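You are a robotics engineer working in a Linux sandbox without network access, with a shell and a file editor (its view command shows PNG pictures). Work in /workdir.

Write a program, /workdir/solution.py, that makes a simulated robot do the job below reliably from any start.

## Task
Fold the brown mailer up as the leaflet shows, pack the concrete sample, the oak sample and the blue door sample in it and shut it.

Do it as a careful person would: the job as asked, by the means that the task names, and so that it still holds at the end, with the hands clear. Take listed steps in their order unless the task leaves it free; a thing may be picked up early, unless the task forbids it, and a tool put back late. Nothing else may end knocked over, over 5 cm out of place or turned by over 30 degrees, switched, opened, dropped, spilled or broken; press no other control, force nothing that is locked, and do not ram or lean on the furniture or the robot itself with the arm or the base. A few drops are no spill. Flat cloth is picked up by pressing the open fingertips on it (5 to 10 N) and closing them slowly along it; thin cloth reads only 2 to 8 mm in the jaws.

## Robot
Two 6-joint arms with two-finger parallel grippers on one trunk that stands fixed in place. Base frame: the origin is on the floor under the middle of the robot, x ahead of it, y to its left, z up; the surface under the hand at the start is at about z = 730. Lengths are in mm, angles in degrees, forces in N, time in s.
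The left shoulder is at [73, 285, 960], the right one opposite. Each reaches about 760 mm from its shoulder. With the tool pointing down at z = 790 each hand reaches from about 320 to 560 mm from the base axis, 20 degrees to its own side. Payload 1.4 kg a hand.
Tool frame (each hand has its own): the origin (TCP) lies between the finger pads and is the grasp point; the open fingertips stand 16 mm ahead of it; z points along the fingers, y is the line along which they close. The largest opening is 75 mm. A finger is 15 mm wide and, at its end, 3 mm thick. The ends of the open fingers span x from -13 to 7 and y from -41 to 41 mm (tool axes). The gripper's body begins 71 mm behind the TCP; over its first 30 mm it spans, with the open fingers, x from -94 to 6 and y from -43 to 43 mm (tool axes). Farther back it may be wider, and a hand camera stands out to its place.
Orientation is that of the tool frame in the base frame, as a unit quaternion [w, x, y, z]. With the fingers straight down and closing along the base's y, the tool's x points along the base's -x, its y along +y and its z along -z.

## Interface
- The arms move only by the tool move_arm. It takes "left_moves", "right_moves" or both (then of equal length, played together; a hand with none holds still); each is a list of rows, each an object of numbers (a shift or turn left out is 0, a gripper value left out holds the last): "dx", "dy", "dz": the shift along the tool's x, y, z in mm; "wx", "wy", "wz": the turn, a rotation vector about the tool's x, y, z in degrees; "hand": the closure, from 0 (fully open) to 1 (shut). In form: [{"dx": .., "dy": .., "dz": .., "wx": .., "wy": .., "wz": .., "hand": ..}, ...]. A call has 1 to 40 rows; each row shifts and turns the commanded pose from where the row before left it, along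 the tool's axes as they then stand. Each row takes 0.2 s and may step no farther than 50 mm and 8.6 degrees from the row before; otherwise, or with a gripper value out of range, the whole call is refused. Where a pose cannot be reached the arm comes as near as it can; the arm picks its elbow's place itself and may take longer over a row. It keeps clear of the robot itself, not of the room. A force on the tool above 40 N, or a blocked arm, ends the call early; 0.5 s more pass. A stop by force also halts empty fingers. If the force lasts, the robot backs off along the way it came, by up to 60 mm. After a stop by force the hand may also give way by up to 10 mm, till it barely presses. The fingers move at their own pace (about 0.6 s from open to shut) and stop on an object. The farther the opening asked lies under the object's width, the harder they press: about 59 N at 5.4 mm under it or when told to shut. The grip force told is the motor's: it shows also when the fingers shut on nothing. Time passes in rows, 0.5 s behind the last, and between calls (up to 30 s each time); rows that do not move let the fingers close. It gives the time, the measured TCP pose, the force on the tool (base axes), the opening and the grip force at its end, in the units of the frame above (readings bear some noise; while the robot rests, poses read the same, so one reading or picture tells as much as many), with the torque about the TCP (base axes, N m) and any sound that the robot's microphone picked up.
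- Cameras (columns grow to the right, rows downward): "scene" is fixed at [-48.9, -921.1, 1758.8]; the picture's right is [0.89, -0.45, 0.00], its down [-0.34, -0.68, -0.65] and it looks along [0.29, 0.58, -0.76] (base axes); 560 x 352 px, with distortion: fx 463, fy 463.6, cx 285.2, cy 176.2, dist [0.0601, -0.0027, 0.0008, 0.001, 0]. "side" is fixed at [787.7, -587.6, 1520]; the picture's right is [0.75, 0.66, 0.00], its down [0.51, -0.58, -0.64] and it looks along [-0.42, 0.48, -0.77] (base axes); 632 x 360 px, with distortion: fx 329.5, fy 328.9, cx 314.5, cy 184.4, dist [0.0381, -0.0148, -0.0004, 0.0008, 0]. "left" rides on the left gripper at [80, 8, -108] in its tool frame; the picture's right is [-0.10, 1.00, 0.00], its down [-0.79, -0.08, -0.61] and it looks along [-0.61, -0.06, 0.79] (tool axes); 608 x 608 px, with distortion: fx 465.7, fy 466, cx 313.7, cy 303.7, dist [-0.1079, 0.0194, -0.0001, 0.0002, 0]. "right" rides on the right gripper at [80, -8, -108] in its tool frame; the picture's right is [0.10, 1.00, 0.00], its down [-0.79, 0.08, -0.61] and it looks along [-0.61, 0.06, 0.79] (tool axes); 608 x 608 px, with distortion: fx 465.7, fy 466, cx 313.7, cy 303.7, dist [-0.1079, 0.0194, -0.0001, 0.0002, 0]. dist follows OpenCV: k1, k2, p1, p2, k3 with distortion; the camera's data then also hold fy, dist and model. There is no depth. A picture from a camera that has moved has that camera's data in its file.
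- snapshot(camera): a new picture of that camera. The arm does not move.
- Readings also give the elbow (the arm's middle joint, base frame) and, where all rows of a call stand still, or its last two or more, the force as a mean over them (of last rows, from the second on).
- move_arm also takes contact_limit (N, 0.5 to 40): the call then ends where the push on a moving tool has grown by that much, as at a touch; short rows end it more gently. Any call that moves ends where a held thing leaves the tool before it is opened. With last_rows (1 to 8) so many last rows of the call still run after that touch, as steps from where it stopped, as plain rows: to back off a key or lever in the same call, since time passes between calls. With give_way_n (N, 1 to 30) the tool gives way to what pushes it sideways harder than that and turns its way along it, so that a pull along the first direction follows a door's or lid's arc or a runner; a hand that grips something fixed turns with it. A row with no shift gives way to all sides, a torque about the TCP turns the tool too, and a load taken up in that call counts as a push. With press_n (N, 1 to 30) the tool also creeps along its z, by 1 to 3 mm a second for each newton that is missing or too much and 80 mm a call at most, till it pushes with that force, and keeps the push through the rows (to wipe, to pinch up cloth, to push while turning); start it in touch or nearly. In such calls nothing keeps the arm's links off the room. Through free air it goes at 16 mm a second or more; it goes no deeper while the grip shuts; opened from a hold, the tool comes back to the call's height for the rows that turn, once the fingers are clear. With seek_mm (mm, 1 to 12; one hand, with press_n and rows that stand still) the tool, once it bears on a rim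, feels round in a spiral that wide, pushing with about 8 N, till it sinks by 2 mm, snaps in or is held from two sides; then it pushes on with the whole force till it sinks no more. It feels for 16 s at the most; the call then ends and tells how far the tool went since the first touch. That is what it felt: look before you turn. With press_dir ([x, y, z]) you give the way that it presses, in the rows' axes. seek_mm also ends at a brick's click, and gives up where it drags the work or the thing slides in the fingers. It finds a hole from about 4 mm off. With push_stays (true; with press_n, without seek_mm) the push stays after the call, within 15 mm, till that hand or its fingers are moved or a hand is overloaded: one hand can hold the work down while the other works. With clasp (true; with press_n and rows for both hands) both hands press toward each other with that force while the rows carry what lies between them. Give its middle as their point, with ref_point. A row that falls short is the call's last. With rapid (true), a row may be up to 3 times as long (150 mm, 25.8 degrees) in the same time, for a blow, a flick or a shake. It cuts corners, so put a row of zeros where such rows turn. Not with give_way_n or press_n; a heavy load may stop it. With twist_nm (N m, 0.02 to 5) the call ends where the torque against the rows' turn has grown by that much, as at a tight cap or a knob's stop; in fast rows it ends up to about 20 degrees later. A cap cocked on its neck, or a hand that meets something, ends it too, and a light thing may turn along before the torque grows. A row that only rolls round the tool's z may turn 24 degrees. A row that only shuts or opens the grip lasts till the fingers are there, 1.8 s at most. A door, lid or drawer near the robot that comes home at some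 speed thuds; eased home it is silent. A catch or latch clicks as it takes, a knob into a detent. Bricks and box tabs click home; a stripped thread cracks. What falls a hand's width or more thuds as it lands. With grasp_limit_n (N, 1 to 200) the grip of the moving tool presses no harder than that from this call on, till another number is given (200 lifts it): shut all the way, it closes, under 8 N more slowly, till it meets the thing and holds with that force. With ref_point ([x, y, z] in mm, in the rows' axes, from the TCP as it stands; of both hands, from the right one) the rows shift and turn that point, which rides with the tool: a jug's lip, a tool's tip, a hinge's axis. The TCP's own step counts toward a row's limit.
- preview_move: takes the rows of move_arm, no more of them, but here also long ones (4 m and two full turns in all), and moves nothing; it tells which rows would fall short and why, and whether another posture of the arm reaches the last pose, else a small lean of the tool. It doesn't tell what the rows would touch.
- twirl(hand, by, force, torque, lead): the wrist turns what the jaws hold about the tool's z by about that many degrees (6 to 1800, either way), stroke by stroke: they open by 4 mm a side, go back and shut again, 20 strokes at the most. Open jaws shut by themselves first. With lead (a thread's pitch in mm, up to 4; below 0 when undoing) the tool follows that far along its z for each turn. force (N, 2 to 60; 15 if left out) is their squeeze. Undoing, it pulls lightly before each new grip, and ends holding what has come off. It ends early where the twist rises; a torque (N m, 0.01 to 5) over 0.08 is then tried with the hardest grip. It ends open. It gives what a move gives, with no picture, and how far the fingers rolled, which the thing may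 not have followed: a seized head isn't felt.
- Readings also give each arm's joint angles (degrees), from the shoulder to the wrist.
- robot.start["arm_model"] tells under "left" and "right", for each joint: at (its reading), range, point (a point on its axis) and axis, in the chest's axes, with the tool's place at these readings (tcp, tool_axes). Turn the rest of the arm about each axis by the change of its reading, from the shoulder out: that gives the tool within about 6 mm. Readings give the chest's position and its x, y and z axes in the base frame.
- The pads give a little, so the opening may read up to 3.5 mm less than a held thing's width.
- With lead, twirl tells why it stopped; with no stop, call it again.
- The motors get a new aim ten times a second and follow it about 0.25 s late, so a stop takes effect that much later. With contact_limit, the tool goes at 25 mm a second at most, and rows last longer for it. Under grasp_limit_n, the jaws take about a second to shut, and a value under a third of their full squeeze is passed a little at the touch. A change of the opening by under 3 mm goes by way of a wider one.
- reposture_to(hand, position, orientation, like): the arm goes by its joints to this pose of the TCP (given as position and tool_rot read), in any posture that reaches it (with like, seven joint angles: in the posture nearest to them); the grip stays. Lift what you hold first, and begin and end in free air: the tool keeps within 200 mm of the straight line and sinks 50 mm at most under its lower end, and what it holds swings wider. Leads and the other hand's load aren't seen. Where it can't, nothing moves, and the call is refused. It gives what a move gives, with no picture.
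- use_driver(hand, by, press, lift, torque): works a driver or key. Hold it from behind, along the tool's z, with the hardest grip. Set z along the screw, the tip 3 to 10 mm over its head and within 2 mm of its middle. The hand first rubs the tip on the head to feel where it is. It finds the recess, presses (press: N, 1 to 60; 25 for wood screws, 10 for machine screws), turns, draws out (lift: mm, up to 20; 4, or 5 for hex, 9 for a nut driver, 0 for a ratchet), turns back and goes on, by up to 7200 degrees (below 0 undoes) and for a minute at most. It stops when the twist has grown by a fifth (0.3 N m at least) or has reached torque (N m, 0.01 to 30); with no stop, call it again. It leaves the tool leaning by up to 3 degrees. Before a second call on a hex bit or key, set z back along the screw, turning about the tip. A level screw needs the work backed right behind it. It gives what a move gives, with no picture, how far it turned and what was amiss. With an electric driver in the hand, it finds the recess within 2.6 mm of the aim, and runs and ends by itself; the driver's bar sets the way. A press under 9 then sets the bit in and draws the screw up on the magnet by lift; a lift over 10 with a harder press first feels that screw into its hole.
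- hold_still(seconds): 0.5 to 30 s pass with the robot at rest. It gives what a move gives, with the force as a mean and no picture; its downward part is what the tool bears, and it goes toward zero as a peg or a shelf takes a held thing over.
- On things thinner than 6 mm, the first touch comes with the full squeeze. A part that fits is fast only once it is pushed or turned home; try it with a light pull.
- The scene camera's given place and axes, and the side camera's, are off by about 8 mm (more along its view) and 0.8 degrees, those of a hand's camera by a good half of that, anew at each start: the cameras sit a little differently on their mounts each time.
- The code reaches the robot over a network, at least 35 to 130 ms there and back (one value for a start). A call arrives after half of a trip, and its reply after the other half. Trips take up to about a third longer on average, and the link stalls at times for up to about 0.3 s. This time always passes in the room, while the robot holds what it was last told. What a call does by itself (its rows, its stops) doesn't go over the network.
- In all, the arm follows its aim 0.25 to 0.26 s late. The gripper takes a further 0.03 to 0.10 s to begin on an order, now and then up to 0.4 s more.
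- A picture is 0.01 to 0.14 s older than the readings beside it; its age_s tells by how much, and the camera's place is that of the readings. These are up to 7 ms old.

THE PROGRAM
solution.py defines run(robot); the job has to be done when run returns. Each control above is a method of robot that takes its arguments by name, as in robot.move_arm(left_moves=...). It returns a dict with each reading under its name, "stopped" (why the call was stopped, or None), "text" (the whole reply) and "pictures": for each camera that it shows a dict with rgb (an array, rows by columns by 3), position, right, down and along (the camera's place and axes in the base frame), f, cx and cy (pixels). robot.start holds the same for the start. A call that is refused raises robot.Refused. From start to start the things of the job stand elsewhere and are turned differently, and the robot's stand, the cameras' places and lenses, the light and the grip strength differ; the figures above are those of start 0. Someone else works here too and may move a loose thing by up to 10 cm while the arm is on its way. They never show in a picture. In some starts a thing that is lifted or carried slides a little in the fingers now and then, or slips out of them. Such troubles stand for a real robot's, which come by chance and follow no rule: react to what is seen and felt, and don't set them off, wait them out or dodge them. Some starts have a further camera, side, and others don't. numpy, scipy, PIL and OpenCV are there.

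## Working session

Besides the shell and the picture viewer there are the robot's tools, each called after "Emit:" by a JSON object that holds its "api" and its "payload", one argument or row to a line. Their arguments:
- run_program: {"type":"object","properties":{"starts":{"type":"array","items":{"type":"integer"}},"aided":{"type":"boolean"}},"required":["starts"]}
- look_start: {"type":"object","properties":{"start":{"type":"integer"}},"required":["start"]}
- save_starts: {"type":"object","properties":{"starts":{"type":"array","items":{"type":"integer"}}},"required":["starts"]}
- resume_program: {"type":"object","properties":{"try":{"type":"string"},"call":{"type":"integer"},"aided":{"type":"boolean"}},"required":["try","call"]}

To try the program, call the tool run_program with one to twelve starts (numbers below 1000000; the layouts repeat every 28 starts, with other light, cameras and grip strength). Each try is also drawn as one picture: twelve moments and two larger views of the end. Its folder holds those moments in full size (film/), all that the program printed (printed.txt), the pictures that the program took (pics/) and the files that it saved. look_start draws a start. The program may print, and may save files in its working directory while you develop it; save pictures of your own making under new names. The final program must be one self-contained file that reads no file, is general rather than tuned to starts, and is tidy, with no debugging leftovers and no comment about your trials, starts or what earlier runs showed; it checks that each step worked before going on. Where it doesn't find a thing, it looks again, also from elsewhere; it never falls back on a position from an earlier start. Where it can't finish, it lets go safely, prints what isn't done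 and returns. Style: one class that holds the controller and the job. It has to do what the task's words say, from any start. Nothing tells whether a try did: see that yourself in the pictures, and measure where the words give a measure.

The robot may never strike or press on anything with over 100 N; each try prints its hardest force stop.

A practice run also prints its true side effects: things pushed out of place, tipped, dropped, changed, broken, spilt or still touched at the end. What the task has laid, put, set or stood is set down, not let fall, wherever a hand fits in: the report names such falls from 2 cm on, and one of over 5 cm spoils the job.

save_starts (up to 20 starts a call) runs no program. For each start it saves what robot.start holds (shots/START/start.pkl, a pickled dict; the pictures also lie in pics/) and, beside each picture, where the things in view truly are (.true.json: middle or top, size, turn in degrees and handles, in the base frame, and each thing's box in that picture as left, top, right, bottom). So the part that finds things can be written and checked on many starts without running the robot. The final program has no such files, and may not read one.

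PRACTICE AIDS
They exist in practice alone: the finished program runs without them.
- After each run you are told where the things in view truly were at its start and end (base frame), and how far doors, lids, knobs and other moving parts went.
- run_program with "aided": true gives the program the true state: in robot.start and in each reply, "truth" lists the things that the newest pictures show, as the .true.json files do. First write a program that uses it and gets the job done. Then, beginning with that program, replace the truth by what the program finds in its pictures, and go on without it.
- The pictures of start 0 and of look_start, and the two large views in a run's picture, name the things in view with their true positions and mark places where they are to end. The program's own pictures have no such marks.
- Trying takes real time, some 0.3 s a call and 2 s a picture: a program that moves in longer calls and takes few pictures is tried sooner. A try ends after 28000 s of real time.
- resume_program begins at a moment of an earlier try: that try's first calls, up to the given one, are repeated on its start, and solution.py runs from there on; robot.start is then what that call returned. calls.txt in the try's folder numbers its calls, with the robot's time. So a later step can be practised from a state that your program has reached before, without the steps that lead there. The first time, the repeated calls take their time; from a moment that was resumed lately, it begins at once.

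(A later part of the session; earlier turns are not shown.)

```bash
cd /workdir/dev; sed -n 1,330p job.py
```

```text
    # ---- steps that are checked
    def achieve(self, what, done, step, hoped=None, tries=3):
        """Do a step and look at the box, till the step is seen to be done."""
        for _ in range(tries):
            if done():
                return
            self.log("STEP", what)  # dev
            try:
                step()
            except Setback as trouble:
                print(f"While I tried to {what}: {trouble}")
                self.withdraw()
            self.look(hoped)
        if not done():
            raise Setback(f"I could not {what}")

    def withdraw(self):
        """Let go of the card and back both hands out."""
        for hand in HANDS:
            if self.tip_pose(hand)[0][2] < TABLE + 290:
                with suppress(Setback):
                    self.let_go(hand, max(self.opening[hand], 12.0))

    def box_at(self, station):
        off = self.box - STATIONS[station]
        return np.linalg.norm(off[:2]) < 16 and abs(wrap(off[2])) < 5

    def bring_to(self, station):
        move, tries = (self.carry, 3) if self.folds["front"] > 55 else (self.slide_blank, 9)
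        self.achieve("move the mailer", lambda: self.box_at(station), lambda: move(np.array(STATIONS[station], float)),
                     tries=tries)

    # ---- strokes in the box's frame
    def at(self, point, lean, push=NO_PUSH, pad=NO_PUSH):
        turn, shift = box_frame(self.box)
        tool = turn @ leaning(*lean)
        return turn @ point + shift - tool @ pad, tool, turn @ push

    def upright(self, hand, point):
        """An orientation that reaches a point well: leaning outward the farther away it is."""
        out = point[:2] - self.arms[hand]["point"][0][:2]
        tilt = np.radians(np.clip((np.linalg.norm(out) - 370) / 6.5, 0, 50))
        return tool_axes([*(unit(out) * np.sin(tilt)), -np.cos(tilt)], [*-out, 0])

    def press_on(self, poses, force, above=60.0):
        """Put shut fingertips on places and press."""
        for hand, pose in poses.items():
            self.fly(hand, backed(pose, above), SHUT)
        self.play({h: self.tip_path(h, [backed(pose, 10)]) + self.tip_path(h, [backed(pose, 0), (*pose[:2], -force * EZ)], 6)
                   for h, pose in poses.items()})

    def hold(self, hand, xy, lean, above=60.0):
        self.press_on({hand: self.at([*xy, CARD + 2], lean)}, 22.0, above)

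    def drag(self, tracks, force=6.0):
        """Press fingertips on a thing and slide it along their tracks of places and orientations."""
        self.press_on({hand: track[0] for hand, track in tracks.items()}, force)
        paths = {}
        for hand, track in tracks.items():
            track = [*track, (track[-1][0] + 9 * unit(track[-1][0] - track[-2][0] + 1e-6), track[-1][1])]
            way = [(b, tool, force * (0.4 * unit(b - a + 1e-6) - EZ)) for (a, _), (b, tool) in zip(track, track[1:])]
            paths[hand] = self.tip_path(hand, way + [(*track[-1], -force * EZ)], 40)
        self.play(paths)
        self.lift_off(tracks, 50)

    def follow(self, hand, knots, step=12.0):
        """Carry the shut fingertips over places on panels: (panel, place, crease angles, lean)."""
        self.stroke(hand, [self.at(face_point(*knot), knot[3]) for knot in knots], SHUT, step)

    # ---- moving the mailer
    def slide_blank(self, goal):
        """Slide the flat blank's middle to its place, then turn it there, as far as the hands reach in one go.

        The fingertips creep over the card, so they go farther than the blank is to."""
        def path(shift, spin, count):
            return [np.r_[(start + shift * u - rot(EZ, self.box[2] + spin * u) @ BLANK_MIDDLE)[:2], self.box[2] + spin * u]
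                    for u in np.linspace(0, 1, count)]

        start, end = (box_frame(pose)[0] @ BLANK_MIDDLE + box_frame(pose)[1] for pose in (self.box, goal))
        spin = wrap(goal[2] - self.box[2]) * (np.linalg.norm(end - start) < 45)
        count = int(max(np.linalg.norm(end - start) / 10, abs(spin) / 2.2)) + 3
        poses = path(1.2 * (end - start), 1.35 * spin + np.clip(spin, -3, 3), count)
        tracks = np.array([PRESS_SPOTS @ turn.T + shift for turn, shift in map(box_frame, poses)])
        ease = {}
        for hand in HANDS:
            reach = np.linalg.norm(tracks[..., :2] - self.arms[hand]["point"][0][:2], axis=2)
            ease[hand] = np.minimum.accumulate(np.minimum(np.minimum(600 - reach, reach - 240), tracks[..., 0] - 290))
        apart = tracks[:, :, None, :2] - tracks[:, None, :, :2]
        both = np.minimum(np.minimum(ease["left"][:, :, None], ease["right"][:, None]),
                          np.minimum.accumulate(np.minimum(apart[..., 1] - 110, np.linalg.norm(apart, axis=3) - 190)))
        steps = int((both.max((1, 2)) > 0).sum())
        if steps >= 3:
            spots = dict(zip(HANDS, np.unravel_index(both[steps - 1].argmax(), both.shape[1:])))
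        else:
            hand, steps = max(HANDS, key=lambda hand: SIGN[hand] * start[1]), count
            off_middle = np.linalg.norm(PRESS_SPOTS - BLANK_MIDDLE, axis=1)
            spots = {hand: np.argmax(5 * np.minimum(ease[hand][-1], 0) - off_middle)}
        self.log("slide", self.box, steps, count, [PRESS_SPOTS[i] for i in spots.values()])  # dev
        self.drag({hand: [(point, self.upright(hand, point)) for point in tracks[:steps, i]] for hand, i in spots.items()})
        self.box = path(end - start, spin, count)[steps - 1]

    def carry(self, goal):
        """Draw the box to a pose by its front wall."""
        turn, shift = panel_frames(dict(front=87))["front"]
        tip, tool = turn @ [-104, -28, HINGE_Z] + shift, tool_axes(turn @ rot(EZ, 22) @ EX, -EY)

        def pose(box):
            turn, shift = box_frame(box)
            return turn @ tip + shift, turn @ tool, NO_PUSH

        start = np.r_[self.box[:2], goal[2] + wrap(self.box[2] - goal[2])]
        self.fly("right", backed(pose(start), 75), 49.0)
        self.stroke("right", [pose(start)], step=20)
        self.stroke("right", [pose(start)], SHUT)
        self.stroke("right", [raised(pose(box), 1.5) for box in np.linspace(start, goal, 12)] + [pose(goal)] * 2, step=15)
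        self.box = goal
        self.stroke("right", [pose(goal)], 49.0)
        self.lift_off(["right"])

    # ---- folding the tray
    def peel(self, hand, hinge, outward, length, start, camera, force, sideways=0.0):
        """Raise a flap by the friction of one open finger's pad against its edge, and ease it back.

        The second finger stays low and keeps the panel behind the crease down. The other hand holds the blank
        and pushes back."""
        hinge, outward, holder = np.array([*hinge, 2.0]), np.array([*outward, 0.0]), OTHER[hand]
        held, weight = self.tip_pose(holder)[:2], self.push[holder]
        start, top = max(start, 0), 41.0
        lower = min(length * np.sin(np.radians(start)), 5.0)

        def pose(angle, push, beyond=0.0, above=0.0, up=0.0):
            radial = outward * np.cos(np.radians(angle)) + EZ * np.sin(np.radians(angle))
            tilt = np.degrees(np.arcsin((7 - 0.88 * length * radial[2]) / OPEN))
            lean = (*(-tilt * outward + sideways * cross(EZ, outward))[:2], camera)
            tool = leaning(*lean)
            pad = np.array([2 - np.clip(30 * tool[2, 0], -4.5, 4.5), OPEN / 2 * np.sign(tool[:, 1] @ outward), -lower])
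            return self.at(hinge + (length + beyond) * radial + above * EZ, lean, up * EZ - push * radial, pad)

        def braced(way, step):
            paths = {hand: [], holder: []}
            for knot in way:
                path, before = self.tip_path(hand, [knot], step), self.aim[holder]
                after = self.tip_path(holder, [(*held, weight - 0.4 * knot[2] * [1, 1, 0])])[-1]
                paths[hand] += path
                paths[holder] += list(np.linspace(before, after, len(path) + 1)[1:])
            self.play(paths)

        down = 4.0 if start < 5 else 0.0
        self.fly(hand, pose(start, 0, 10, 50), OPEN)
        self.stroke(hand, [pose(start, 0, 5, 7)], step=25)
        braced([pose(start, 0, 4, -1), pose(start, 0, 4, -1.5, -down), pose(start, force / 2, 0, -1.5, -down),
                pose(start, force, 0, -1.5, -down * 0.75)], 3)
        braced([pose(angle, force, up=2) for angle in np.linspace(start, top, 6)[1:]], 4)
        braced([pose(top * 0.75, force * 0.8), pose(top / 2, force * 0.6), pose(top / 2, 0, 3)], 6)
        self.stroke(hand, [pose(top / 2, 0, 14), pose(top / 2, 0, 20, 40)], step=20)
        self.lift_off([holder])

    def slip_under(self, hand, edge, outward, lean):
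        """Bring the shut fingertips, just over the table, under a flap's raised edge."""
        edge, outward = np.array([*edge, -(TIP_CORNERS @ leaning(*lean).T)[:, 2].min()]), np.array([*outward, 0.0])
        self.fly(hand, self.at(edge + 30 * outward + 45 * EZ, lean), SHUT)
        self.stroke(hand, [self.at(edge + 14 * outward + 8 * EZ, lean)], step=20)
        self.stroke(hand, [self.at(edge + 8 * outward + EZ, lean), self.at(edge - 12 * outward + EZ, lean)], step=6)

    def peel_tuck(self):
        self.bring_to("flat")
        self.hold("left", (-10, 0), (40, 20, 270))
        self.peel("right", (254, 30), (1, 0), 65.7, self.folds["tuck"], 270, 12)

    def peel_front(self):
        self.bring_to("flat")
        self.hold("right", (30, -45), (-40, 15, 255))
        self.peel("left", (-61.5, -45), (-1, 0), 72.8, self.folds["front"], 270, 15, -22)

    def edge_height(self, side):
        return panel_point(side + " inner", [0, 252.9 * SIGN[side], 0], self.folds)[2]

    def peel_side(self, side):
        self.bring_to("sides")
        y, start = SIGN[side], np.degrees(np.arcsin(np.clip(self.edge_height(side) / 73.1, 0, 0.5)))
        self.hold(OTHER[side], (-25, -150 * y), (10, 10 * y, 180 - 20 * y))
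        self.peel(side, (-26, 179.8 * y), (0, y), 73.1, start, 180, 13, -14 * y)

    def raise_front(self):
        def knots(*rows):
            return [("front", (-121, -45), dict(front=angle), (lean, 5, 270)) for angle, lean in rows]

        self.achieve("lift the front wall's edge", lambda: self.folds["front"] > 11.5, self.peel_front, {"front": 14}, 5)
        self.bring_to("flat")
        self.hold("right", (30, -45), (-40, 15, 255))
        self.slip_under("left", (-132, -45), (-1, 0), (48, 5, 270))
        self.follow("left", knots((30, 48), (50, 48), (70, 48), (90, 48), (110, 45), (125, 42), (140, 42), (148, 42)))
        self.stroke("left", [self.at(face_point(*knots((148, 42))[0]), (42, 5, 270), 10 * unit([1, 0, -1.4]))])
        self.wait(DWELL)
        self.follow("left", knots((125, 42), (105, 45), (85, 45), (60, 45)))
        self.lift_off(HANDS)

    def raise_back(self):
        """Lead the tuck flap up and over, which raises the lid and the back wall."""
        def knots(*rows):
            return [("tuck", (298, -35), dict(back=back, lid=lid, tuck=tuck), lean) for back, lid, tuck, lean in rows]

        low, middle, high = (-42, 38, 245), (-32, 30, 250), (-20, 18, 255)
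        self.bring_to("back")
        self.hold("left", (-30, 215), (53, 10, 255), 45)
        self.slip_under("right", (317, -35), (1, 0), low)
        self.follow("right", knots((3, 3, 26, low), (22, 14, 25, low), (40, 16, 24, middle), (60, 17, 24, middle),
                                   *((angle, 17, 24, high) for angle in (78, 94, 108)),
                                   *((angle, 18, 24, high) for angle in (120, 135, 143))), 18)
        self.wait(DWELL)
        self.follow("right", knots((135, 12, 18, high), (120, 10, 17, high), (105, 8, 17, high), (95, 6, 17, high),
                                   (80, 3, 17, high), (64, 0, 17, middle)), 25)
        self.lift_off(["left"], 45)

    def fold_ear(self, station, side, wall):
        self.bring_to(station)
        ear, y = f"{side} {wall} ear", SIGN[side]
        self.hold(OTHER[side], (-5, -150 * y), (5, 10 * y, 180 - (30 if station == "left back ear" and y < 0 else 60) * y))
        leans, place = EAR_LEANS[ear], (85.5 if wall == "back" else -85.5, 146 * y)
        sweep = [(min(self.folds[ear], 0), self.folds[wall]), *EAR_SWEEP[1:]]
        knots = [(ear, place, {ear: angle, wall: given}, lean) for (angle, given), lean in zip(sweep, leans)]
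        ready = face_point(*knots[0], gap=9)
        self.fly(side, self.at(ready + [0, 45 * y, 30], leans[0]), SHUT)
        self.stroke(side, [self.at(ready + [0, 25 * y, 5], leans[0]), self.at(ready, leans[0])])
        self.follow(side, knots)
        self.wait(DWELL)
        self.follow(side, knots[-2:3:-1])
        self.stroke(side, [self.at(face_point(*knots[4], gap=12), leans[4])])
        self.lift_off(HANDS)

    def grip_ear(self, side):
        """Pinch a back ear, and with it stand the back wall upright and press the box down."""
        ear, wall = side + " back ear", self.folds["back"]

        def pose(angle, push=NO_PUSH):
            return self.at(panel_point(ear, [101, 133 * SIGN[side], HINGE_Z], {"back": angle, ear: 90}), (angle - 42, 0, 180), push)

        self.fly(side, backed(pose(wall), 80), 52.0)
        self.stroke(side, [pose(wall)], step=20)
        self.stroke(side, [pose(wall)], SHUT)
        self.stroke(side, [pose(angle) for angle in np.linspace(wall, 86, 5)] + [pose(87, -22 * EZ)])

    def tip_lid_back(self, hand):
        """Bend the lid back a little, out of the hands' way."""
        def pose(angle, gap=0.0):
            return self.at(panel_point("lid", [202, 35 * SIGN[hand], 6 + gap], dict(back=89, lid=angle)), (62, -5 * SIGN[hand], 180))

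        self.fly(hand, pose(12, 45), SHUT)
        self.stroke(hand, [pose(12), pose(-10), pose(-36)])
        self.wait(2)
        self.stroke(hand, [pose(-10), pose(0, 45)], step=20)

    def fork(self, side, outer, top, inner, reach, force, x, lean, tilt, outside):
        """The pose in which the leading finger's tip lies on an inner wall while the other finger trails outside."""
        y = SIGN[side]
        lean = (lean, -y * tilt, 180)
        folds = {side + " outer": outer, side + " top": top, side + " inner": inner}
        touch = face_point(side + " inner", (x, (183.3 + reach) * y), folds, lean, gap=-1.0)
        across = leaning(*lean)[:, 1]
        opening = max(outside - touch[1] * y, 0) / across[1]
        push = force * panel_frames(folds)[side + " inner"][0][:, 2]
        return self.at(touch + across * y * opening / 2, lean, push), opening

    def astride(self, side, z, force=0.0):
        return self.at([10, 99.5 * SIGN[side], z], (40, 0, 180), -force * EZ)

    def brace(self, side):
        """Hold the box down by a finished side wall."""
        self.fly(side, backed(self.astride(side, 21), 105), 36.0)
        self.stroke(side, [self.astride(side, 21)], step=20, grasp_limit_n=22)
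        self.stroke(side, [self.astride(side, 21)] * 4, SHUT)
        self.stroke(side, [self.astride(side, 20, 16)])

    def rolled(self, side):
        return self.folds[side + " outer"] > 80 and self.folds[side + " top"] + self.folds[side + " inner"] > 160

    def roll_side(self, side):
        """Raise a side wall and roll it over the ears. Squeeze it, then ease the grip so that its tabs drop in."""
        self.loosen_side(side)
        self.bring_to("sides")
        y, holder = SIGN[side], OTHER[side]
        if self.rolled(holder):
            self.brace(holder)
        else:
            self.grip_ear(holder)
        if self.folds["lid"] > -3:
            self.tip_lid_back(side)
        self.slip_under(side, (0, 249 * y), (0, y), (20, -48 * y, 180))
        self.glide(side, [self.fork(side, *row) for row in ROLL_SWEEP], 6)
        self.stroke(side, [self.astride(side, 26)], step=6)
        self.stroke(side, [self.astride(side, 26)], SHUT)
        self.stroke(side, [self.astride(side, 20, 3)] * 4, SHUT, grasp_limit_n=5)
        self.stroke(side, [self.astride(side, 20)] * 4, 11.0)
        self.let_go(holder)
        self.let_go(side)

    def loosen_side(self, side):
        self.achieve(f"lift the {side} side's edge", lambda: self.edge_height(side) > 13.5, lambda: self.peel_side(side),
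                     {side + " inner": 12}, 5)

    def fold_tray(self):
        self.bring_to("flat")
        self.take_sights((-60, 0, 60))
        self.note_backdrop()
        self.mark("flat")  # dev
        self.achieve("lift the tuck flap's edge", lambda: self.folds["tuck"] > 11.5, self.peel_tuck, {"tuck": 15}, 5)
        self.achieve("raise the front wall", lambda: self.folds["front"] > 60, self.raise_front, {"front": 72})
        self.mark("front")  # dev
        self.achieve("raise the back wall", lambda: self.folds["back"] > 60, self.raise_back, {"back": 79, "lid": 9})
        self.mark("walls")  # dev
        for station, side, wall in (("right back ear", "right", "back"), ("right back ear", "left", "front"),
                                    ("left back ear", "right", "front"), ("left back ear", "left", "back")):
            ear = f"{side} {wall} ear"
            self.achieve(f"fold the {ear} in", lambda: self.folds[ear] > 60, lambda: self.fold_ear(station, side, wall),
                         {ear: 88, wall: 72})
        self.mark("ears")  # dev
        for side in HANDS:
            self.loosen_side(side)
        self.mark("peeled")  # dev
        for side in ("right", "left"):
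            hoped = {side + " outer": 90, side + " top": 83, side + " inner": 97, "front": 86, "back": 87, "lid": -8,
                     side + " front ear": 90, side + " back ear": 90}
            self.achieve(f"roll the {side} side wall", lambda: self.rolled(side), lambda: self.roll_side(side), hoped)
            self.mark(side)  # dev

    # ---- the samples
    def find_samples(self):
        """Find the samples that are not packed yet, and chart where the mat is free."""
        allowed = (np.linalg.norm(MAP - self.arms["left"]["point"][0][:2], axis=2) < 760) & (MAP[..., 0] > 150)
```

```bash
cd /workdir/dev; sed -n 331,620p job.py
```

```text
        cams, names = [self.view("right")], [name for name in SLOTS if name not in self.packed]
        for count, view in enumerate(BENCH_VIEWS + SEARCH_VIEWS, 1):
            self.watch_from("left", self.gaze("left", *view))
            cams.append(self.view("left"))
            if count < len(BENCH_VIEWS):
                continue
            found = {name: search_sample(cams, SAMPLE_COLOURS[name], (self.box, self.folds), allowed) for name in names}
            self.keep_samples(cams, found)  # dev
            if all(places and places[0][1] > 0.6 for places in found.values()):
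                break
        missing = [name for name, places in found.items() if not places or places[0][1] < 0.35]
        if missing:
            raise Setback(f"the {missing[0]} sample is not in sight")
        self.samples = {name: places[0][0] for name, places in found.items()}
        self.free = np.max([chart(cam, cam["mat"]) for cam in cams], 0) > 0.5
        for place in self.samples.values():
            self.free |= footprint(place, (12, 12))

    def clutter(self, name, place, grown):
        """How many of the map's cells round a place for a sample are taken by other things."""
        taken = ~self.free & ~footprint(self.samples[name], (20, 20))
        for other in self.samples.keys() - {name}:
            taken |= footprint(self.samples[other], (0, 0))
        return int(taken[footprint(place, grown)].sum())

    def cramped(self, name):
        return self.clutter(name, self.samples[name], (-20, 12)) > 2

    def best_style(self, place, leans=(PACKING_LEAN, 14, 0, 42), tilts=(0, -9, 9)):
        """The way to grasp a sample that leaves the arm the most ease, and that ease."""
        best = (-np.inf, None)
        for style in [(end, lean, tilt) for tilt in tilts for lean in leans for end in (0, 180)]:
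            pose = grasp_pose(place, style)
            best = max(best, (min(self.ease("left", pose), self.ease("left", raised(pose, 50))), style))
            if best[0] > 8:
                break
        return best

    def packing_style(self, place):
        return self.best_style(place, (PACKING_LEAN,), (0,))

    def free_spot(self, name, style):
        """A free place beside the work from which a sample can go into the box."""
        base = self.arms["left"]["point"][0]
        spots = [np.array([x, y, np.degrees(np.arctan2(y - base[1], x - base[0])) - style[0]])
                 for x in range(300, 590, 12) for y in range(130, 350, 10)]
        spots = sorted((spot for spot in spots if room_to_work(spot) > 4), key=lambda spot: room_to_work(spot) + 0.2 * spot[0])
        return next((spot for spot in spots if self.clutter(name, spot, (12, 26)) < 3 and self.packing_style(spot)[0] > 6
                     and self.ease("left", grasp_pose(spot, style)) > 3), None)

    def close_look(self, name, pose):
        """Measure a sample from just behind the pose that grasps it."""
        self.fly("left", backed(pose, 90), 69.0)
        cam, before = self.view("left"), self.samples[name]
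        self.samples[name], shows = fit_sample([cam], SAMPLE_COLOURS[name], (self.box, self.folds), before)
        self.log_sample(name, shows, cam)  # dev
        if shows < 0.45 or np.linalg.norm((self.samples[name] - before)[:2]) > 25:
            raise Setback(f"the {name} sample is not where it was")

    def holds_sample(self):
        return self.opening["left"] == SHUT and 40 < self.now["left_grip_width"] < 54

    def set_sample_down(self, pose):
        self.stroke("left", [raised(pose, 12)], step=20, carrying=True)
        self.stroke("left", [pose, (*pose[:2], -2 * EZ)], step=5, carrying=True)
        if not self.holds_sample():
            raise Setback("the sample slipped out")
        self.stroke("left", [pose] * 2, 52.0)

    def transfer(self, name, style, goal, above):
        """Pick a sample up and set it down at a pose, by way of poses above. If that fails, put it back."""
        self.close_look(name, grasp_pose(self.samples[name], style))
        pose = grasp_pose(self.samples[name], style)
        self.stroke("left", [raised(pose, 24)], step=25)
        self.stroke("left", [pose], step=8, grasp_limit_n=200)
        self.stroke("left", [pose], SHUT)
        if not self.holds_sample():
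            raise Setback(f"the fingers missed the {name} sample")
        way = [raised(pose, 40), *above]
        try:
            self.stroke("left", way, step=25, carrying=True)
            self.set_sample_down(goal)
        except Setback:
            if self.holds_sample():
                here = self.tip_pose("left")
                nearest = np.argmin([np.linalg.norm((knot[0] - here[0])[:2]) for knot in way])
                self.stroke("left", [raised(here, max(way[nearest][0][2] - here[0][2], 0)), *way[nearest::-1]], step=25)
                self.set_sample_down(pose)
            raise

    def nudge(self, name):
        """Slide a sample with the fingertips to where the hand can grasp it."""
        place = self.samples[name]

        def promise(shift):
            clutter = self.clutter(name, place + shift / 2, (2, 2)) + self.clutter(name, place + shift, (6, 20))
            return min(self.best_style(place + shift, tilts=(0,))[0], 8) - clutter / 2 - np.linalg.norm(shift) / 100

        shift = max((rot(EZ, bearing) @ [length, 0, 0] for length in (55, 110) for bearing in range(0, 360, 30)), key=promise)
        points = np.linspace([*place[:2], TABLE + 18], [*(place + shift)[:2], TABLE + 18], 8) + 8 * unit(shift)
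        tools = [self.upright("left", points[0]), *(leaning(-22, y, camera) for y in (-20, 0) for camera in (90, 270))]
        tool = max(tools, key=lambda tool: min(6, *(self.ease("left", (points[i], tool)) for i in (0, -1))))
        self.log("nudge", name, place, shift, [self.ease("left", (points[i], tool)) for i in (0, -1)])  # dev
        self.drag({"left": [(point, tool) for point in points]}, 5.0)
        self.samples[name] = place + shift

    def set_aside(self, name):
        """Move a sample to a free spot, or else nearer to the hand. Tells whether it was moved."""
        ease, style = self.best_style(self.samples[name])
        if ease < 2 or self.cramped(name):
            self.nudge(name)
            self.find_samples()
            return True
        spot = self.free_spot(name, style)
        self.log("aside", name, self.samples[name], round(ease), style, spot)  # dev
        if spot is None:
            return False
        goal = grasp_pose(spot, style)
        self.transfer(name, style, goal, [raised(goal, 40)])
        self.samples[name] = spot
        self.stroke("left", [raised(goal, 30)], step=15)
        self.close_look(name, goal)
        return True

    def despite_trouble(self, what, step, tries):
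        """Repeat a step with the samples till it tells that it is done. After a setback, find them again."""
        for _ in range(tries):
            try:
                if step():
                    return
            except Setback as trouble:
                print(f"While I tried to {what}: {trouble}")
                if not self.holds_sample() and self.tip_pose("left")[0][2] < TABLE + 90:
                    with suppress(Setback):
                        self.stroke("left", [self.tip_pose("left")], max(self.opening["left"], 52.0))
                        self.stroke("left", [raised(self.tip_pose("left"), 100)], step=20)
                self.look()
                self.find_samples()
        raise Setback(f"I could not {what}")

    def clear_one(self):
        """Set aside one sample that lies in the blank's way or cannot be grasped for packing. Tells if none is left."""
        awkward = [name for name, place in self.samples.items() if room_to_work(place) < -6 or self.packing_style(place)[0] < 3]
        return not any(map(self.set_aside, sorted(awkward, key=lambda name: -self.best_style(self.samples[name])[0])))

    def pack_one(self, name):
        self.bring_to("packing")
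        ease, style = self.packing_style(self.samples[name])
        if ease < 1 or self.cramped(name):
            self.set_aside(name)
            return False
        turn, shift = box_frame(self.box)
        beside, goal = (grasp_pose([*(turn @ point + shift)[:2], self.box[2]], (0, PACKING_LEAN, 0), TABLE + CARD)
                        for point in ([-25, 225, 0], [-4, SLOTS[name], 0]))
        self.transfer(name, style, goal, [raised(beside, 45), raised(beside, 112), raised(goal, 112)])
        self.packed.append(name)
        del self.samples[name]
        self.stroke("left", [raised(goal, 30), raised(goal, 110)], step=20)
        return True

    def spread(self):
        """Part the two samples in the box with the backs of the fingers."""
        pose = self.at([-1, 0, 11], (PACKING_LEAN, 0, 180))
        self.stroke("left", [raised(pose, 100)], 7.5, step=20)
        self.stroke("left", [raised(pose, 20), pose], step=15)
        self.glide("left", [(pose, width) for width in (25, 35, 43, 49, 55)])
        self.stroke("left", [pose], 37.0)
        self.stroke("left", [raised(pose, 110)], step=25)

    def pack(self):
        self.bring_to("packing")
        self.find_samples()
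        for name in SLOTS:
            if len(self.packed) == 2:
                self.spread()
            self.despite_trouble(f"pack the {name} sample", lambda: self.pack_one(name), 6)
            self.keep_inside()  # dev
        self.look()
        self.mark("packed")  # dev

    # ---- shutting
    def tuck_grip(self, hand, lid, lean, back=0.0, behind=0.0, force=0.0):
        """The pose in which the jaws hold the tuck flap, with the lid and the flap at these angles from upright."""
        point = panel_point("tuck", [290 + back, 64 * SIGN[hand], HINGE_Z - behind], dict(back=88, lid=lid + 2, tuck=lean - lid))
        return self.at(point, (lean, 0, 180 - 90 * SIGN[hand]), -force * EZ)

    def grip_tuck(self, hand):
        """Pinch the tuck flap, which holds the lid and presses the box down."""
        self.bring_to("packing")
        lid = self.folds["back"] + self.folds["lid"] - 90
        behind = 33 * np.sin(np.radians(26 - lid - self.folds["tuck"]))
        self.fly(hand, self.tuck_grip(hand, lid, 26, 55, behind), OPEN)
        self.stroke(hand, [self.tuck_grip(hand, lid, 26, 0, behind)], step=15)
        self.glide(hand, [(self.tuck_grip(hand, lid, 26), 14)], 4)
        self.stroke(hand, [self.tuck_grip(hand, lid, 26)], SHUT)
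        self.stroke(hand, [self.tuck_grip(hand, lid, 26, force=6), self.tuck_grip(hand, -14, 26, force=8)])

    def fold_wing(self, side):
        self.grip_tuck(OTHER[side])
        y, wing = SIGN[side], side + " wing"
        knots = [(wing, (202, (92.5 + reach) * y), {"back": 88, "lid": -12, wing: angle}, (x, across * y, 180 + 60 * y))
                 for angle, reach, x, across in WING_SWEEP]
        ready = face_point(*knots[0], gap=18)
        self.fly(side, self.at(ready + [0, 40 * y, 20], knots[0][3]), SHUT)
        self.stroke(side, [self.at(ready, knots[0][3])])
        self.follow(side, knots)
        self.stroke(side, [self.at(face_point(*knots[-1]), knots[-1][3], 3 * EX)])
        self.follow(side, knots[-2:2:-1])
        self.lift_off([side])
        self.let_go(OTHER[side])

    def bend_tuck(self):
        """Crease the tuck flap forward, and leave the lid leaning forward."""
        self.grip_tuck("left")
        self.stroke("left", [self.tuck_grip("left", -18, 50, force=3), self.tuck_grip("left", -26, 76)])
        self.wait(3)
        self.stroke("left", [self.tuck_grip("left", -12, 56, force=3), self.tuck_grip("left", 24, 78, force=5)])
        self.wait(2)
        self.stroke("left", [self.tuck_grip("left", 8, 62, force=2)])
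        self.let_go("left")

    def clasp_lid(self, lid, tuck, reach, lean, slack, force=0.0):
        """The pose in which one fingertip lies on the tuck flap while the other trails over the lid."""
        folds = dict(back=89, lid=lid, tuck=tuck)
        across, normal = rot(EY, -lean) @ EX, panel_frames(folds)["lid"][0][:, 2]
        touch, crease = panel_point("tuck", [254 + reach, 0, 0], folds), panel_point("lid", [254, 0, 0], folds)
        opening = min(max(((crease - touch) @ normal + slack) / (across @ normal), (crease - touch) @ across + slack), OPEN)
        return self.at(touch + across * opening / 2, (lean, 0, 270), force * unit([1, 0, -1])), opening

    def shut_lid(self):
        """Steer the tuck flap inside the front wall and press the lid down, while the left hand backs the box up."""
        def behind(gap):
            return self.at(face_point("back", (82, 28), dict(back=90), (-10, -62, 180), gap), (-10, -62, 180))

        def on_lid(lid, force=0.0):
            return self.at(panel_point("lid", [192, 0, 0], dict(back=89, lid=lid)) - 39 * EX, (0, 0, 270), -force * EZ)

        self.bring_to("packing")
        lid, tuck = self.folds["back"] + self.folds["lid"] - 89, self.folds["tuck"]
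        self.fly("left", raised(behind(25), 40), SHUT)
        self.stroke("left", [behind(12), behind(-2)], step=6)
        start, opening = self.clasp_lid(lid, tuck, 44, 26, 25)
        self.fly("right", raised(start, 35), opening)
        self.stroke("right", [raised(start, 8), start])
        self.glide("right", [self.clasp_lid(*row) for row in LID_SWEEP if row[0] > min(lid, 50)], 6)
        self.glide("right", [(on_lid(81, 4), OPEN)], 4)
        self.stroke("right", [on_lid(90, 4), on_lid(91, 12)], step=6)
        self.wait(DWELL)
        self.stroke("right", [on_lid(88), raised(on_lid(90), 60)])
        self.lift_off(["left"])

    def shut(self):
        for side in HANDS:
            wing = side + " wing"
            self.achieve(f"fold the {wing} in", lambda: self.folds[wing] > 70, lambda: self.fold_wing(side),
                         {wing: 90, "lid": -8, "tuck": 25})
        self.mark("wings")  # dev
        self.achieve("bend the tuck flap", lambda: self.folds["tuck"] > 38, self.bend_tuck, {"tuck": 49, "lid": 10})
        self.mark("bent")  # dev
        self.achieve("shut the lid", lambda: self.folds["back"] + self.folds["lid"] > 170, self.shut_lid, {"lid": 90, "tuck": 88})

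    # ---- the job
    def prepare(self):
        for hand in HANDS:
            self.synchronise(hand, self.joints(hand))
        self.park()
        self.find_blank()
        self.take_sights((-85, -45, 0, 45, 85))
        self.mark("sighted")  # dev
        self.find_samples()
        self.despite_trouble("move the samples out of the blank's way", self.clear_one, 12)
        self.look()
        self.mark("cleared")  # dev

    def work(self):
        stages = [(self.prepare, None), (self.fold_tray, "folding the mailer"), (self.pack, "packing the samples"),
                  (self.shut, "shutting the mailer")]
        for index, (stage, _) in enumerate(stages):
            try:
                stage()
            except Setback as reason:
                print(f"Stopped: {reason}. Not done: {', '.join(name for _, name in stages[index:] if name)}.")
                self.withdraw()
                with suppress(Setback):
                    self.park()
                return
        print("The mailer is folded, packed and shut.")
```

```bash
cd /workdir/dev; cat model.py see.py
```

```text
# The blank, in its own frame: x from the floor's middle toward the lid, y to the left, z up from the table.
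# Each panel: parent, a point on its crease, the crease's axis, and its outline while flat.
HINGE_Z = CARD / 2


def blank_panels():
    def both(half):
        return half + [(x, -y) for x, y in reversed(half)]

    panels = {
        "floor": (None, (0, 0), None, both([(-61.5, 103.4), (61.5, 103.4)])),
        "front": ("floor", (-61.5, 0), EY, both([(-123.3, 1), (-126.5, 7.8), (-134.2, 11), (-134.2, 100),
                                                 (-61.5, 100)])),
        "back": ("floor", (61.5, 0), -EY, both([(61.5, 100), (134.3, 100)])),
        "lid": ("back", (134.3, 0), -EY, both([(134.3, 92.5), (254, 92.5)])),
        "tuck": ("lid", (254, 0), -EY, both([(254, 87.2), (296, 87.2), (308, 84), (316.5, 75.5), (319.7, 64)])),
    }
    ear = [(64.5, 100), (64.5, 152.4), (68.2, 156.4), (116.8, 156.4), (129.8, 131.9), (131.8, 100)]
    for side, s in (("left", 1), ("right", -1)):
        for name, parent, y, outline in (
                ("front ear", "front", 100, [(-x, y) for x, y in reversed(ear)]),
                ("back ear", "back", 100, ear),
                ("outer", "floor", 103.4, [(-62.6, 103.4), (-62.6, 176.2), (62.6, 176.2), (62.6, 103.4)]),
                ("top", side + " outer", 176.3, [(-58.6, 176.3), (-58.4, 183.3), (58.4, 183.3), (58.6, 176.3)]),
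                ("inner", side + " top", 183.3, [(-58.4, 183.3), (-55.7, 252.9), (55.7, 252.9), (58.4, 183.3)]),
                ("wing", "lid", 92.5, [(136.5, 92.5), (137, 100.4), (148.8, 122.9), (165, 139.9), (186.5, 155.4),
                                       (224.3, 155.4), (246, 92.5)])):
            panels[side + " " + name] = (parent, (0, s * y), s * EX, [(x, s * y) for x, y in outline][::s])
    return {name: dict(parent=parent, point=np.array([*point, HINGE_Z]), axis=axis, outline=np.array(outline, float))
            for name, (parent, point, axis, outline) in panels.items()}


PANELS = blank_panels()


def panel_frames(angles):
    """Turn and shift of each panel, in the blank's frame, for these crease angles."""
    frames = {}
    for name, panel in PANELS.items():
        if panel["parent"] is None:
            frames[name] = np.eye(3), np.zeros(3)
        else:
            turn, shift = frames[panel["parent"]]
            fold = turn @ rot(panel["axis"], angles.get(name, 0.0))
            frames[name] = fold, turn @ panel["point"] + shift - fold @ panel["point"]
    return frames


def box_frame(pose):
    return rot(EZ, pose[2]), np.array([pose[0], pose[1], TABLE])


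def placed(points, pose, folds):
    """Points given for each panel of the flat blank, in the base frame."""
    turn, shift = box_frame(pose)
    return np.concatenate([points[name] @ r.T + t for name, (r, t) in panel_frames(folds).items()]) @ turn.T + shift


def depth_in(outline, point):
    return cv2.pointPolygonTest(outline.astype(np.float32), (float(point[0]), float(point[1])), True)


def on_blank(point, margin=0.0):
    return any(depth_in(panel["outline"], point) > -margin for panel in PANELS.values())


def sides(outline):
    return zip(outline, np.roll(outline, -1, 0))


def rim_points(outline, step):
    return np.array([[*(a + (b - a) * u), HINGE_Z] for a, b in sides(outline)
                     for u in np.linspace(0, 1, int(np.linalg.norm(b - a) / step) + 1, endpoint=False)])


def cover_points(outline, step=11.0):
    low, high = outline.min(0) + step, outline.max(0)
    within = [(x, y, HINGE_Z) for x in np.arange(low[0], high[0], step) for y in np.arange(low[1], high[1], step)
              if depth_in(outline, (x, y)) > step / 2]
    return np.array([*rim_points(outline, step), *within])


def edge_points(outline, step=4.0):
    """Points along a panel's edges, each with one a little farther on and one on the panel's inner face."""
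    points = []
    for a, b in sides(outline):
        length = np.linalg.norm(b - a)
        along = np.array([*(b - a) / length, 0])
        for u in np.linspace(2.5, length - 2.5, int(length / step) if length >= 9 else 0):
            point = np.array([*a, HINGE_Z]) + u * along
            on_tab = abs(point[1]) > 250 and 18 < abs(point[0]) < 47
            if not on_tab:
                points.append([point, point + along, point + HINGE_Z * EZ])
    return np.array(points)


def flat_rim():
    """Points on the flat blank's outline, with their outward normals."""
    edges = np.concatenate(list(EDGES.values()))
    normals = cross(EZ, edges[:, 1] - edges[:, 0])
    free = [not on_blank(point, 1.5) for point in edges[:, 0] + 5 * normals]
    return edges[free, 2], normals[free]


COVER = {name: cover_points(panel["outline"]) for name, panel in PANELS.items()}
OUTLINES = {name: rim_points(panel["outline"], 40) for name, panel in PANELS.items()}
OUTLINE_ENDS = np.cumsum([len(points) for points in OUTLINES.values()])[:-1]
EDGES = {name: edge_points(panel["outline"]) for name, panel in PANELS.items()}
RIM, RIM_NORMALS = flat_rim()
SAMPLE = np.array([[x, y, z] for z in (16, 0) for x, y in ((37.5, 24), (-37.5, 24), (-37.5, -24), (37.5, -24))])
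SAMPLE_COLOURS = {"concrete": "grey", "oak": "card", "blue": "blue"}


def sample_corners(pose, grown=(0, 0)):
    turn, shift = box_frame(pose)
    return (SAMPLE + np.sign(SAMPLE) * [*grown, 0]) @ turn.T + shift


# ---- seeing
def ramp(value, zero, one):
    return np.clip((value - zero) / (one - zero), 0, 1)


def read_colours(cam):
    """Add to a picture how much each pixel looks like the green mat, like card, like grey and like blue."""
    rgb = cv2.GaussianBlur(cam["rgb"].astype(np.float32), (0, 0), 0.7)
    level = np.log(rgb + 8)
    red, blue = level[..., 0] - level[..., 1], level[..., 2] - level[..., 1]
    green = (red < -0.06) & (blue < -0.05) & (rgb[..., 1] > 35)
    usual = [np.median(v[green]) for v in (red, blue, rgb[..., 1])] if green.sum() > 2000 else (-0.11, -0.24, 90)
    red, blue, light = red - usual[0], blue - usual[1], rgb[..., 1] / usual[2]
    mat = ramp(red + 0.6 * blue, 0.15, 0.10) * ramp(blue, 0.16, 0.10)
    card, deep = ramp(red - blue, 0.17, 0.25) * (1 - mat), ramp(blue - red, 0.24, 0.34)
    return dict(cam, mat=mat, card=card, blue=deep, grey=(1 - mat) * (1 - card) * (1 - deep) * ramp(light, 0.5, 0.7),
                redness=rgb[..., 0] - 0.75 * rgb[..., 1])


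def paint(shape, polygons):
    mask = np.zeros(shape, np.uint8)
    for polygon in polygons:
        cv2.fillPoly(mask, [np.rint(np.clip(polygon, -3000, 3000) * 8).astype(np.int32)], 1, shift=3)
    return mask


def grow(mask, radius):
    return cv2.dilate(mask, cv2.getStructuringElement(cv2.MORPH_ELLIPSE, (2 * radius + 1,) * 2))


def box_mask(cam, outlines):
    return paint(cam["mat"].shape, np.split(project(cam, outlines), OUTLINE_ENDS))


def sample_mask(cam, pose, grown=(0, 0)):
    corners = project(cam, sample_corners(pose, grown)).astype(np.float32)
    return paint(cam["mat"].shape, [cv2.convexHull(corners)[:, 0]])


# A map of the table: its cells' size and their middles in the base frame.
CELL = 5.0
MAP = np.stack(np.meshgrid(np.arange(-100, 1000, CELL), np.arange(-800, 650, CELL)), -1)


def cells(points):
    return (np.asarray(points)[..., :2] - MAP[0, 0]) / CELL


def at_cells(chart, points):
    column, row = np.moveaxis(cells(points), -1, 0)
    return map_coordinates(chart, [row, column], order=1)


def chart(cam, layer, z=TABLE):
    """A layer of a picture, laid on the map."""
    pixels = project(cam, np.dstack([MAP, np.full(MAP.shape[:2], z)])).astype(np.float32)
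    return cv2.remap(layer.astype(np.float32), pixels[..., 0], pixels[..., 1], cv2.INTER_LINEAR)


def stencil(polygons, heading, radius):
    turn = rot(EZ, heading)[:2, :2]
    return paint((2 * radius + 1,) * 2, [polygon[:, :2] @ turn.T / CELL + radius for polygon in polygons])


def match(layer, mask):
    return cv2.filter2D(layer, -1, mask / np.float32(mask.sum()), borderType=cv2.BORDER_CONSTANT)


def search_blank(cams, headings, bias):
    """The pose in which the flat blank covers the most card amid the most mat, and how well it does, up to 2."""
    layer = sum(chart(cam, cam["card"] - cam["mat"]) for cam in cams) / len(cams)
    found = []
    for heading in headings:
        inside = stencil(OUTLINES.values(), heading, 76)
        score = match(layer, inside) - match(layer, grow(inside, 7) - inside) + bias
        found.append((score.max(), *MAP.reshape(-1, 2)[score.argmax()], heading))
    best = max(found)
    return np.array(best[1:]), best[0]


def find_edges(cam, pixel, normal, reach):
    """Where the picture passes from card to mat along each normal, and whether it does."""
    offsets = np.arange(-reach - 4, reach + 4.01, 0.5)
    line = pixel[:, None] + normal[:, None] * offsets[None, :, None]
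    card, mat, red = (map_coordinates(cam[layer], [line[..., 1], line[..., 0]], order=1, cval=np.nan)
                      for layer in ("card", "mat", "redness"))
    drop = red[:, 6:-10] - red[:, 10:-6]
    drop = np.where((card[:, :-16] > 0.5) & (mat[:, 16:] > 0.3) & np.isfinite(drop), drop, 0)
    offsets = offsets[8:-8]
    best = np.argmax(drop * np.exp(-0.5 * (offsets / reach) ** 2), 1)
    rows = np.arange(len(best))
    found = (drop[rows, best] > 5) & (best > 0) & (best < len(offsets) - 1)
    best = np.clip(best, 1, len(offsets) - 2)
    before, peak, after = drop[rows, best - 1], drop[rows, best], drop[rows, best + 1]
    fine = np.clip(0.5 * (before - after) / np.minimum(before - 2 * peak + after, -1e-6), -0.5, 0.5)
    return pixel + normal * (offsets[best] + 0.5 * fine)[:, None], found


def edge_normals(cam, points, ahead):
    pixel = project(cam, points)
    along = project(cam, ahead) - pixel
    return pixel, along[:, ::-1] * [-1, 1] / np.maximum(np.linalg.norm(along, axis=1), 1e-9)[:, None]


def jacobian(function, x, step=0.01):
    value = function(x)
    return value, np.column_stack([(function(x + d) - value) / step for d in np.eye(len(x)) * step])


def robust_fit(miss, x, spread, scale):
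    """Least squares that gives outliers little say and holds x near zero. Gives x and the information on it."""
    prior = np.diag((2 * scale / spread) ** 2)
    for _ in range(3):
        error, jac = jacobian(miss, x)
        weight = 1 / (1 + (error / scale) ** 2)
        information = jac.T @ (jac * weight[:, None])
        x = x - np.linalg.solve(information + prior, jac.T @ (weight * error) + prior @ x)
    return x, information


def climb(score, x, steps, scales):
    """Raise a score by trying steps of falling size along each axis."""
    x, best = np.array(x, float), score(x)
    for scale in scales:
        for _ in range(12):
            start = best
            for step in np.diag(steps)[steps > 0] * scale:
                for trial in (x + step, x - step):
                    value = score(trial)
                    if value > best:
                        x, best = trial, value
                        break
            if best == start:
                break
    return x, best


def place_camera(cam, pose, spread):
    """Fit a camera's place to the flat blank lying at a pose. Gives the camera, its information and the match."""
    turn, shift = box_frame(pose)
    near = -0.25 * (np.linalg.norm(MAP - pose[:2], axis=2) / 100) ** 2
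    seems = search_blank([cam], pose[2] + np.arange(-8, 9, 2), near)[0]
    cam = moved(cam, np.r_[0, 0, pose[2] - seems[2], (pose - seems)[:2], 0], box_frame(seems)[1])
    points, outward = RIM @ turn.T + shift, RIM_NORMALS @ turn.T
    x = np.zeros(6)
    for reach in (24, 16, 10, 6, 4, 3, 3):
        pixel, normal = edge_normals(moved(cam, x), points, points + cross(outward, EZ))
        normal *= np.sign(((project(moved(cam, x), points + outward) - pixel) * normal).sum(1))[:, None]
        target, found = find_edges(cam, pixel, normal, reach)
        if found.sum() < 20:
            return cam, None, 0

        def miss(x):
            return ((project(moved(cam, x), points[found]) - target[found]) * normal[found]).sum(1)

        x, information = robust_fit(miss, x, np.repeat(spread, 3), max(reach / 5, 0.5))
    return moved(cam, x), information, int((np.abs(miss(x)) < 1).sum())


def shrunk(cam, layer, about):
    """A camera with pixels about 2 mm wide at a point, and a layer of its picture in square mm."""
    size = np.linalg.norm(cam["at"] - about) / cam["f"][0]
    by = max(round(2.2 / size), 1)
    layer = cv2.resize(layer, None, fx=1 / by, fy=1 / by, interpolation=cv2.INTER_AREA) * np.float32(by * size) ** 2
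    return dict(cam, mat=layer, f=cam["f"] / by, c=(cam["c"] + 0.5) / by - 0.5), layer.astype(np.float32)


def total(layer, mask):
    return cv2.mean(layer, mask)[0] * cv2.countNonZero(mask)


def rough_box(cams, pose, folds, former):
    """Fit the box's outline to the card in the pictures. The creases in former may still be at those angles."""
    views = [shrunk(cam, cam["card"] - cam["mat"], box_frame(pose)[1]) for cam in cams]
    hoped, before = (np.array(list(angles.values())) for angles in (folds, {**folds, **former}))
    worked = np.array([name in former for name in folds])
    low, high = np.minimum(hoped, before) - 25, np.maximum(hoped, before) + 20

    def score(x):
        if (x[3:] < low).any() or (x[3:] > high).any():
            return -np.inf
        outlines = placed(OUTLINES, x[:3], dict(zip(folds, x[3:])))
        return sum(total(layer, box_mask(cam, outlines)) for cam, layer in views) - np.abs(x[3:] - hoped) @ (12 - 8 * worked)

    def fit(share):
        x = np.r_[pose, hoped + (before - hoped) * share]
        x = climb(score, x, np.r_[2, 2, 0.7, 0 * worked], (12, 5))[0]
        x = climb(score, x, np.r_[2, 2, 0.7, 2 * worked], (8, 3))[0]
        return climb(score, x, np.r_[2, 2, 0.7, 2 + 0 * worked], (4, 2, 1))

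    x = max(map(fit, (0, 0.5, 1) if np.abs(hoped - before).max() > 15 else (0,)), key=lambda result: result[1])[0]
    return x[:3], dict(zip(folds, x[3:]))


def box_edges(cam, pose, folds, reach):
    """The box's edges that stand against the mat: which they are, their card face, and where and how they show."""
    edges = placed(EDGES, pose, folds)
    mask = box_mask(cam, placed(OUTLINES, pose, folds))
    pixel, normal = edge_normals(cam, edges[:, 0], edges[:, 1])
    index, normal = np.tile(np.arange(len(edges)), 2), np.vstack([normal, -normal])
    across = ((project(cam, edges[:, 2]) - pixel)[index] * normal).sum(1)
    outside, inside = (map_coordinates(mask, (pixel[index] + normal * by).T[::-1], order=0) for by in (2, -2))
    keep = (outside == 0) & (inside == 1)
    target, found = find_edges(cam, (pixel[index] + normal * np.abs(across)[:, None])[keep], normal[keep], reach)
    return index[keep][found], np.sign(across)[keep][found, None], target[found], normal[keep][found]


def fine_box(cams, pose, folds, loose):
    """Fit the box's pose and all its creases to its edges. Gives them, and how many edge points agree."""
    names = list(folds)
    spread = np.r_[6, 6, 3, [5.0 if name in loose else 2.0 for name in names], np.repeat([c["doubt"] for c in cams], 3)]
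    x = np.zeros(len(spread))

    def state(x):
        turns = x[3 + len(names):].reshape(-1, 3)
        return (pose + x[:3], {name: folds[name] + by for name, by in zip(names, x[3:])},
                [moved(cam, np.r_[turn, 0, 0, 0]) for cam, turn in zip(cams, turns)])

    def miss(x):
        *box, views = state(x)
        edges = placed(EDGES, *box)
        return np.concatenate([((project(cam, edges[i, 0] + face * (edges[i, 2] - edges[i, 0])) - target) * normal).sum(1)
                               for cam, (i, face, target, normal) in zip(views, seen)])

    for reach in (7, 4, 3):
        *box, views = state(x)
        seen = [box_edges(cam, *box, reach) for cam in views]
        x = robust_fit(miss, x, spread, reach / 4)[0]
    return *state(x)[:2], int((np.abs(miss(x)) < 1.2).sum())


def misfit(cam, pose, folds, margin):
    """The shares of the box's area that lie on mat, and that card beside it has, in a picture."""
    mask = box_mask(cam, placed(OUTLINES, pose, folds))
    area = max(total(cam["card"], mask) + total(cam["mat"], mask), 500)
    wider = grow(mask, margin)
    return total(cam["mat"], 1 - grow(1 - mask, margin)) / area, total(cam["card"], grow(wider, 3 * margin) - wider) / area


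def sample_layers(cam, colour, box):
    """How much each pixel speaks for a sample of a colour, and how much it looks like what lies round one."""
    ground = np.maximum(cam["mat"], cam["card"] * grow(box_mask(cam, placed(OUTLINES, *box)), 2))
    others = sum(cam[other] for other in ("card", "blue") if other != colour)
    return np.clip(np.maximum(cam[colour], 0.4 * cam["grey"]) * (1 - ground) - ground - others, -1, 1), ground


def fit_sample(cams, colour, box, pose):
    """Fit a sample's outline to the pictures. Gives its pose and, up to 1, how well it shows in the best of them."""
    layers = [sample_layers(cam, colour, box) for cam in cams]
    pose = climb(lambda x: sum(total(own, sample_mask(cam, x)) for cam, (own, _) in zip(cams, layers)),
                 pose, np.array([1, 1, 1.5]), (8, 4, 2, 1, 0.5))[0]
    shows = []
    for cam, (own, ground) in zip(cams, layers):
        ring = sample_mask(cam, pose, (12, 12)) - sample_mask(cam, pose, (4, 4))
        whole = (np.abs(project(cam, sample_corners(pose)) / own.shape[::-1] - 0.5) < 0.5).all()
        shows.append(whole * max(cv2.mean(own, sample_mask(cam, pose))[0], 0) * cv2.mean(ground, ring)[0])
    return pose, max(shows)


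def search_sample(cams, colour, box, allowed):
    """The likeliest places of a sample, the best first, each with how well it shows."""
    charts = [[chart(cam, layer, TABLE + 14) for layer in sample_layers(cam, colour, box)] for cam in cams]
    headings, scores = np.arange(0, 180, 15), []
    for heading in headings:
        inside = stencil([SAMPLE[:4]], heading, 16)
        ring = grow(inside, 5) - grow(inside, 2)
        scores.append(sum((np.maximum(match(own, inside), 0) * match(ground, ring)) ** 2 for own, ground in charts))
    best, found = np.max(scores, 0) * allowed, []
    for _ in range(3):
        row, column = np.unravel_index(best.argmax(), best.shape)
        if best[row, column] < 0.04:
            break
        found.append(fit_sample(cams, colour, box, [*MAP[row, column], headings[np.argmax(scores, 0)[row, column]]]))
        best[np.linalg.norm(MAP - MAP[row, column], axis=2) < 50] = 0
    return sorted(found, key=lambda place: -place[1])
```

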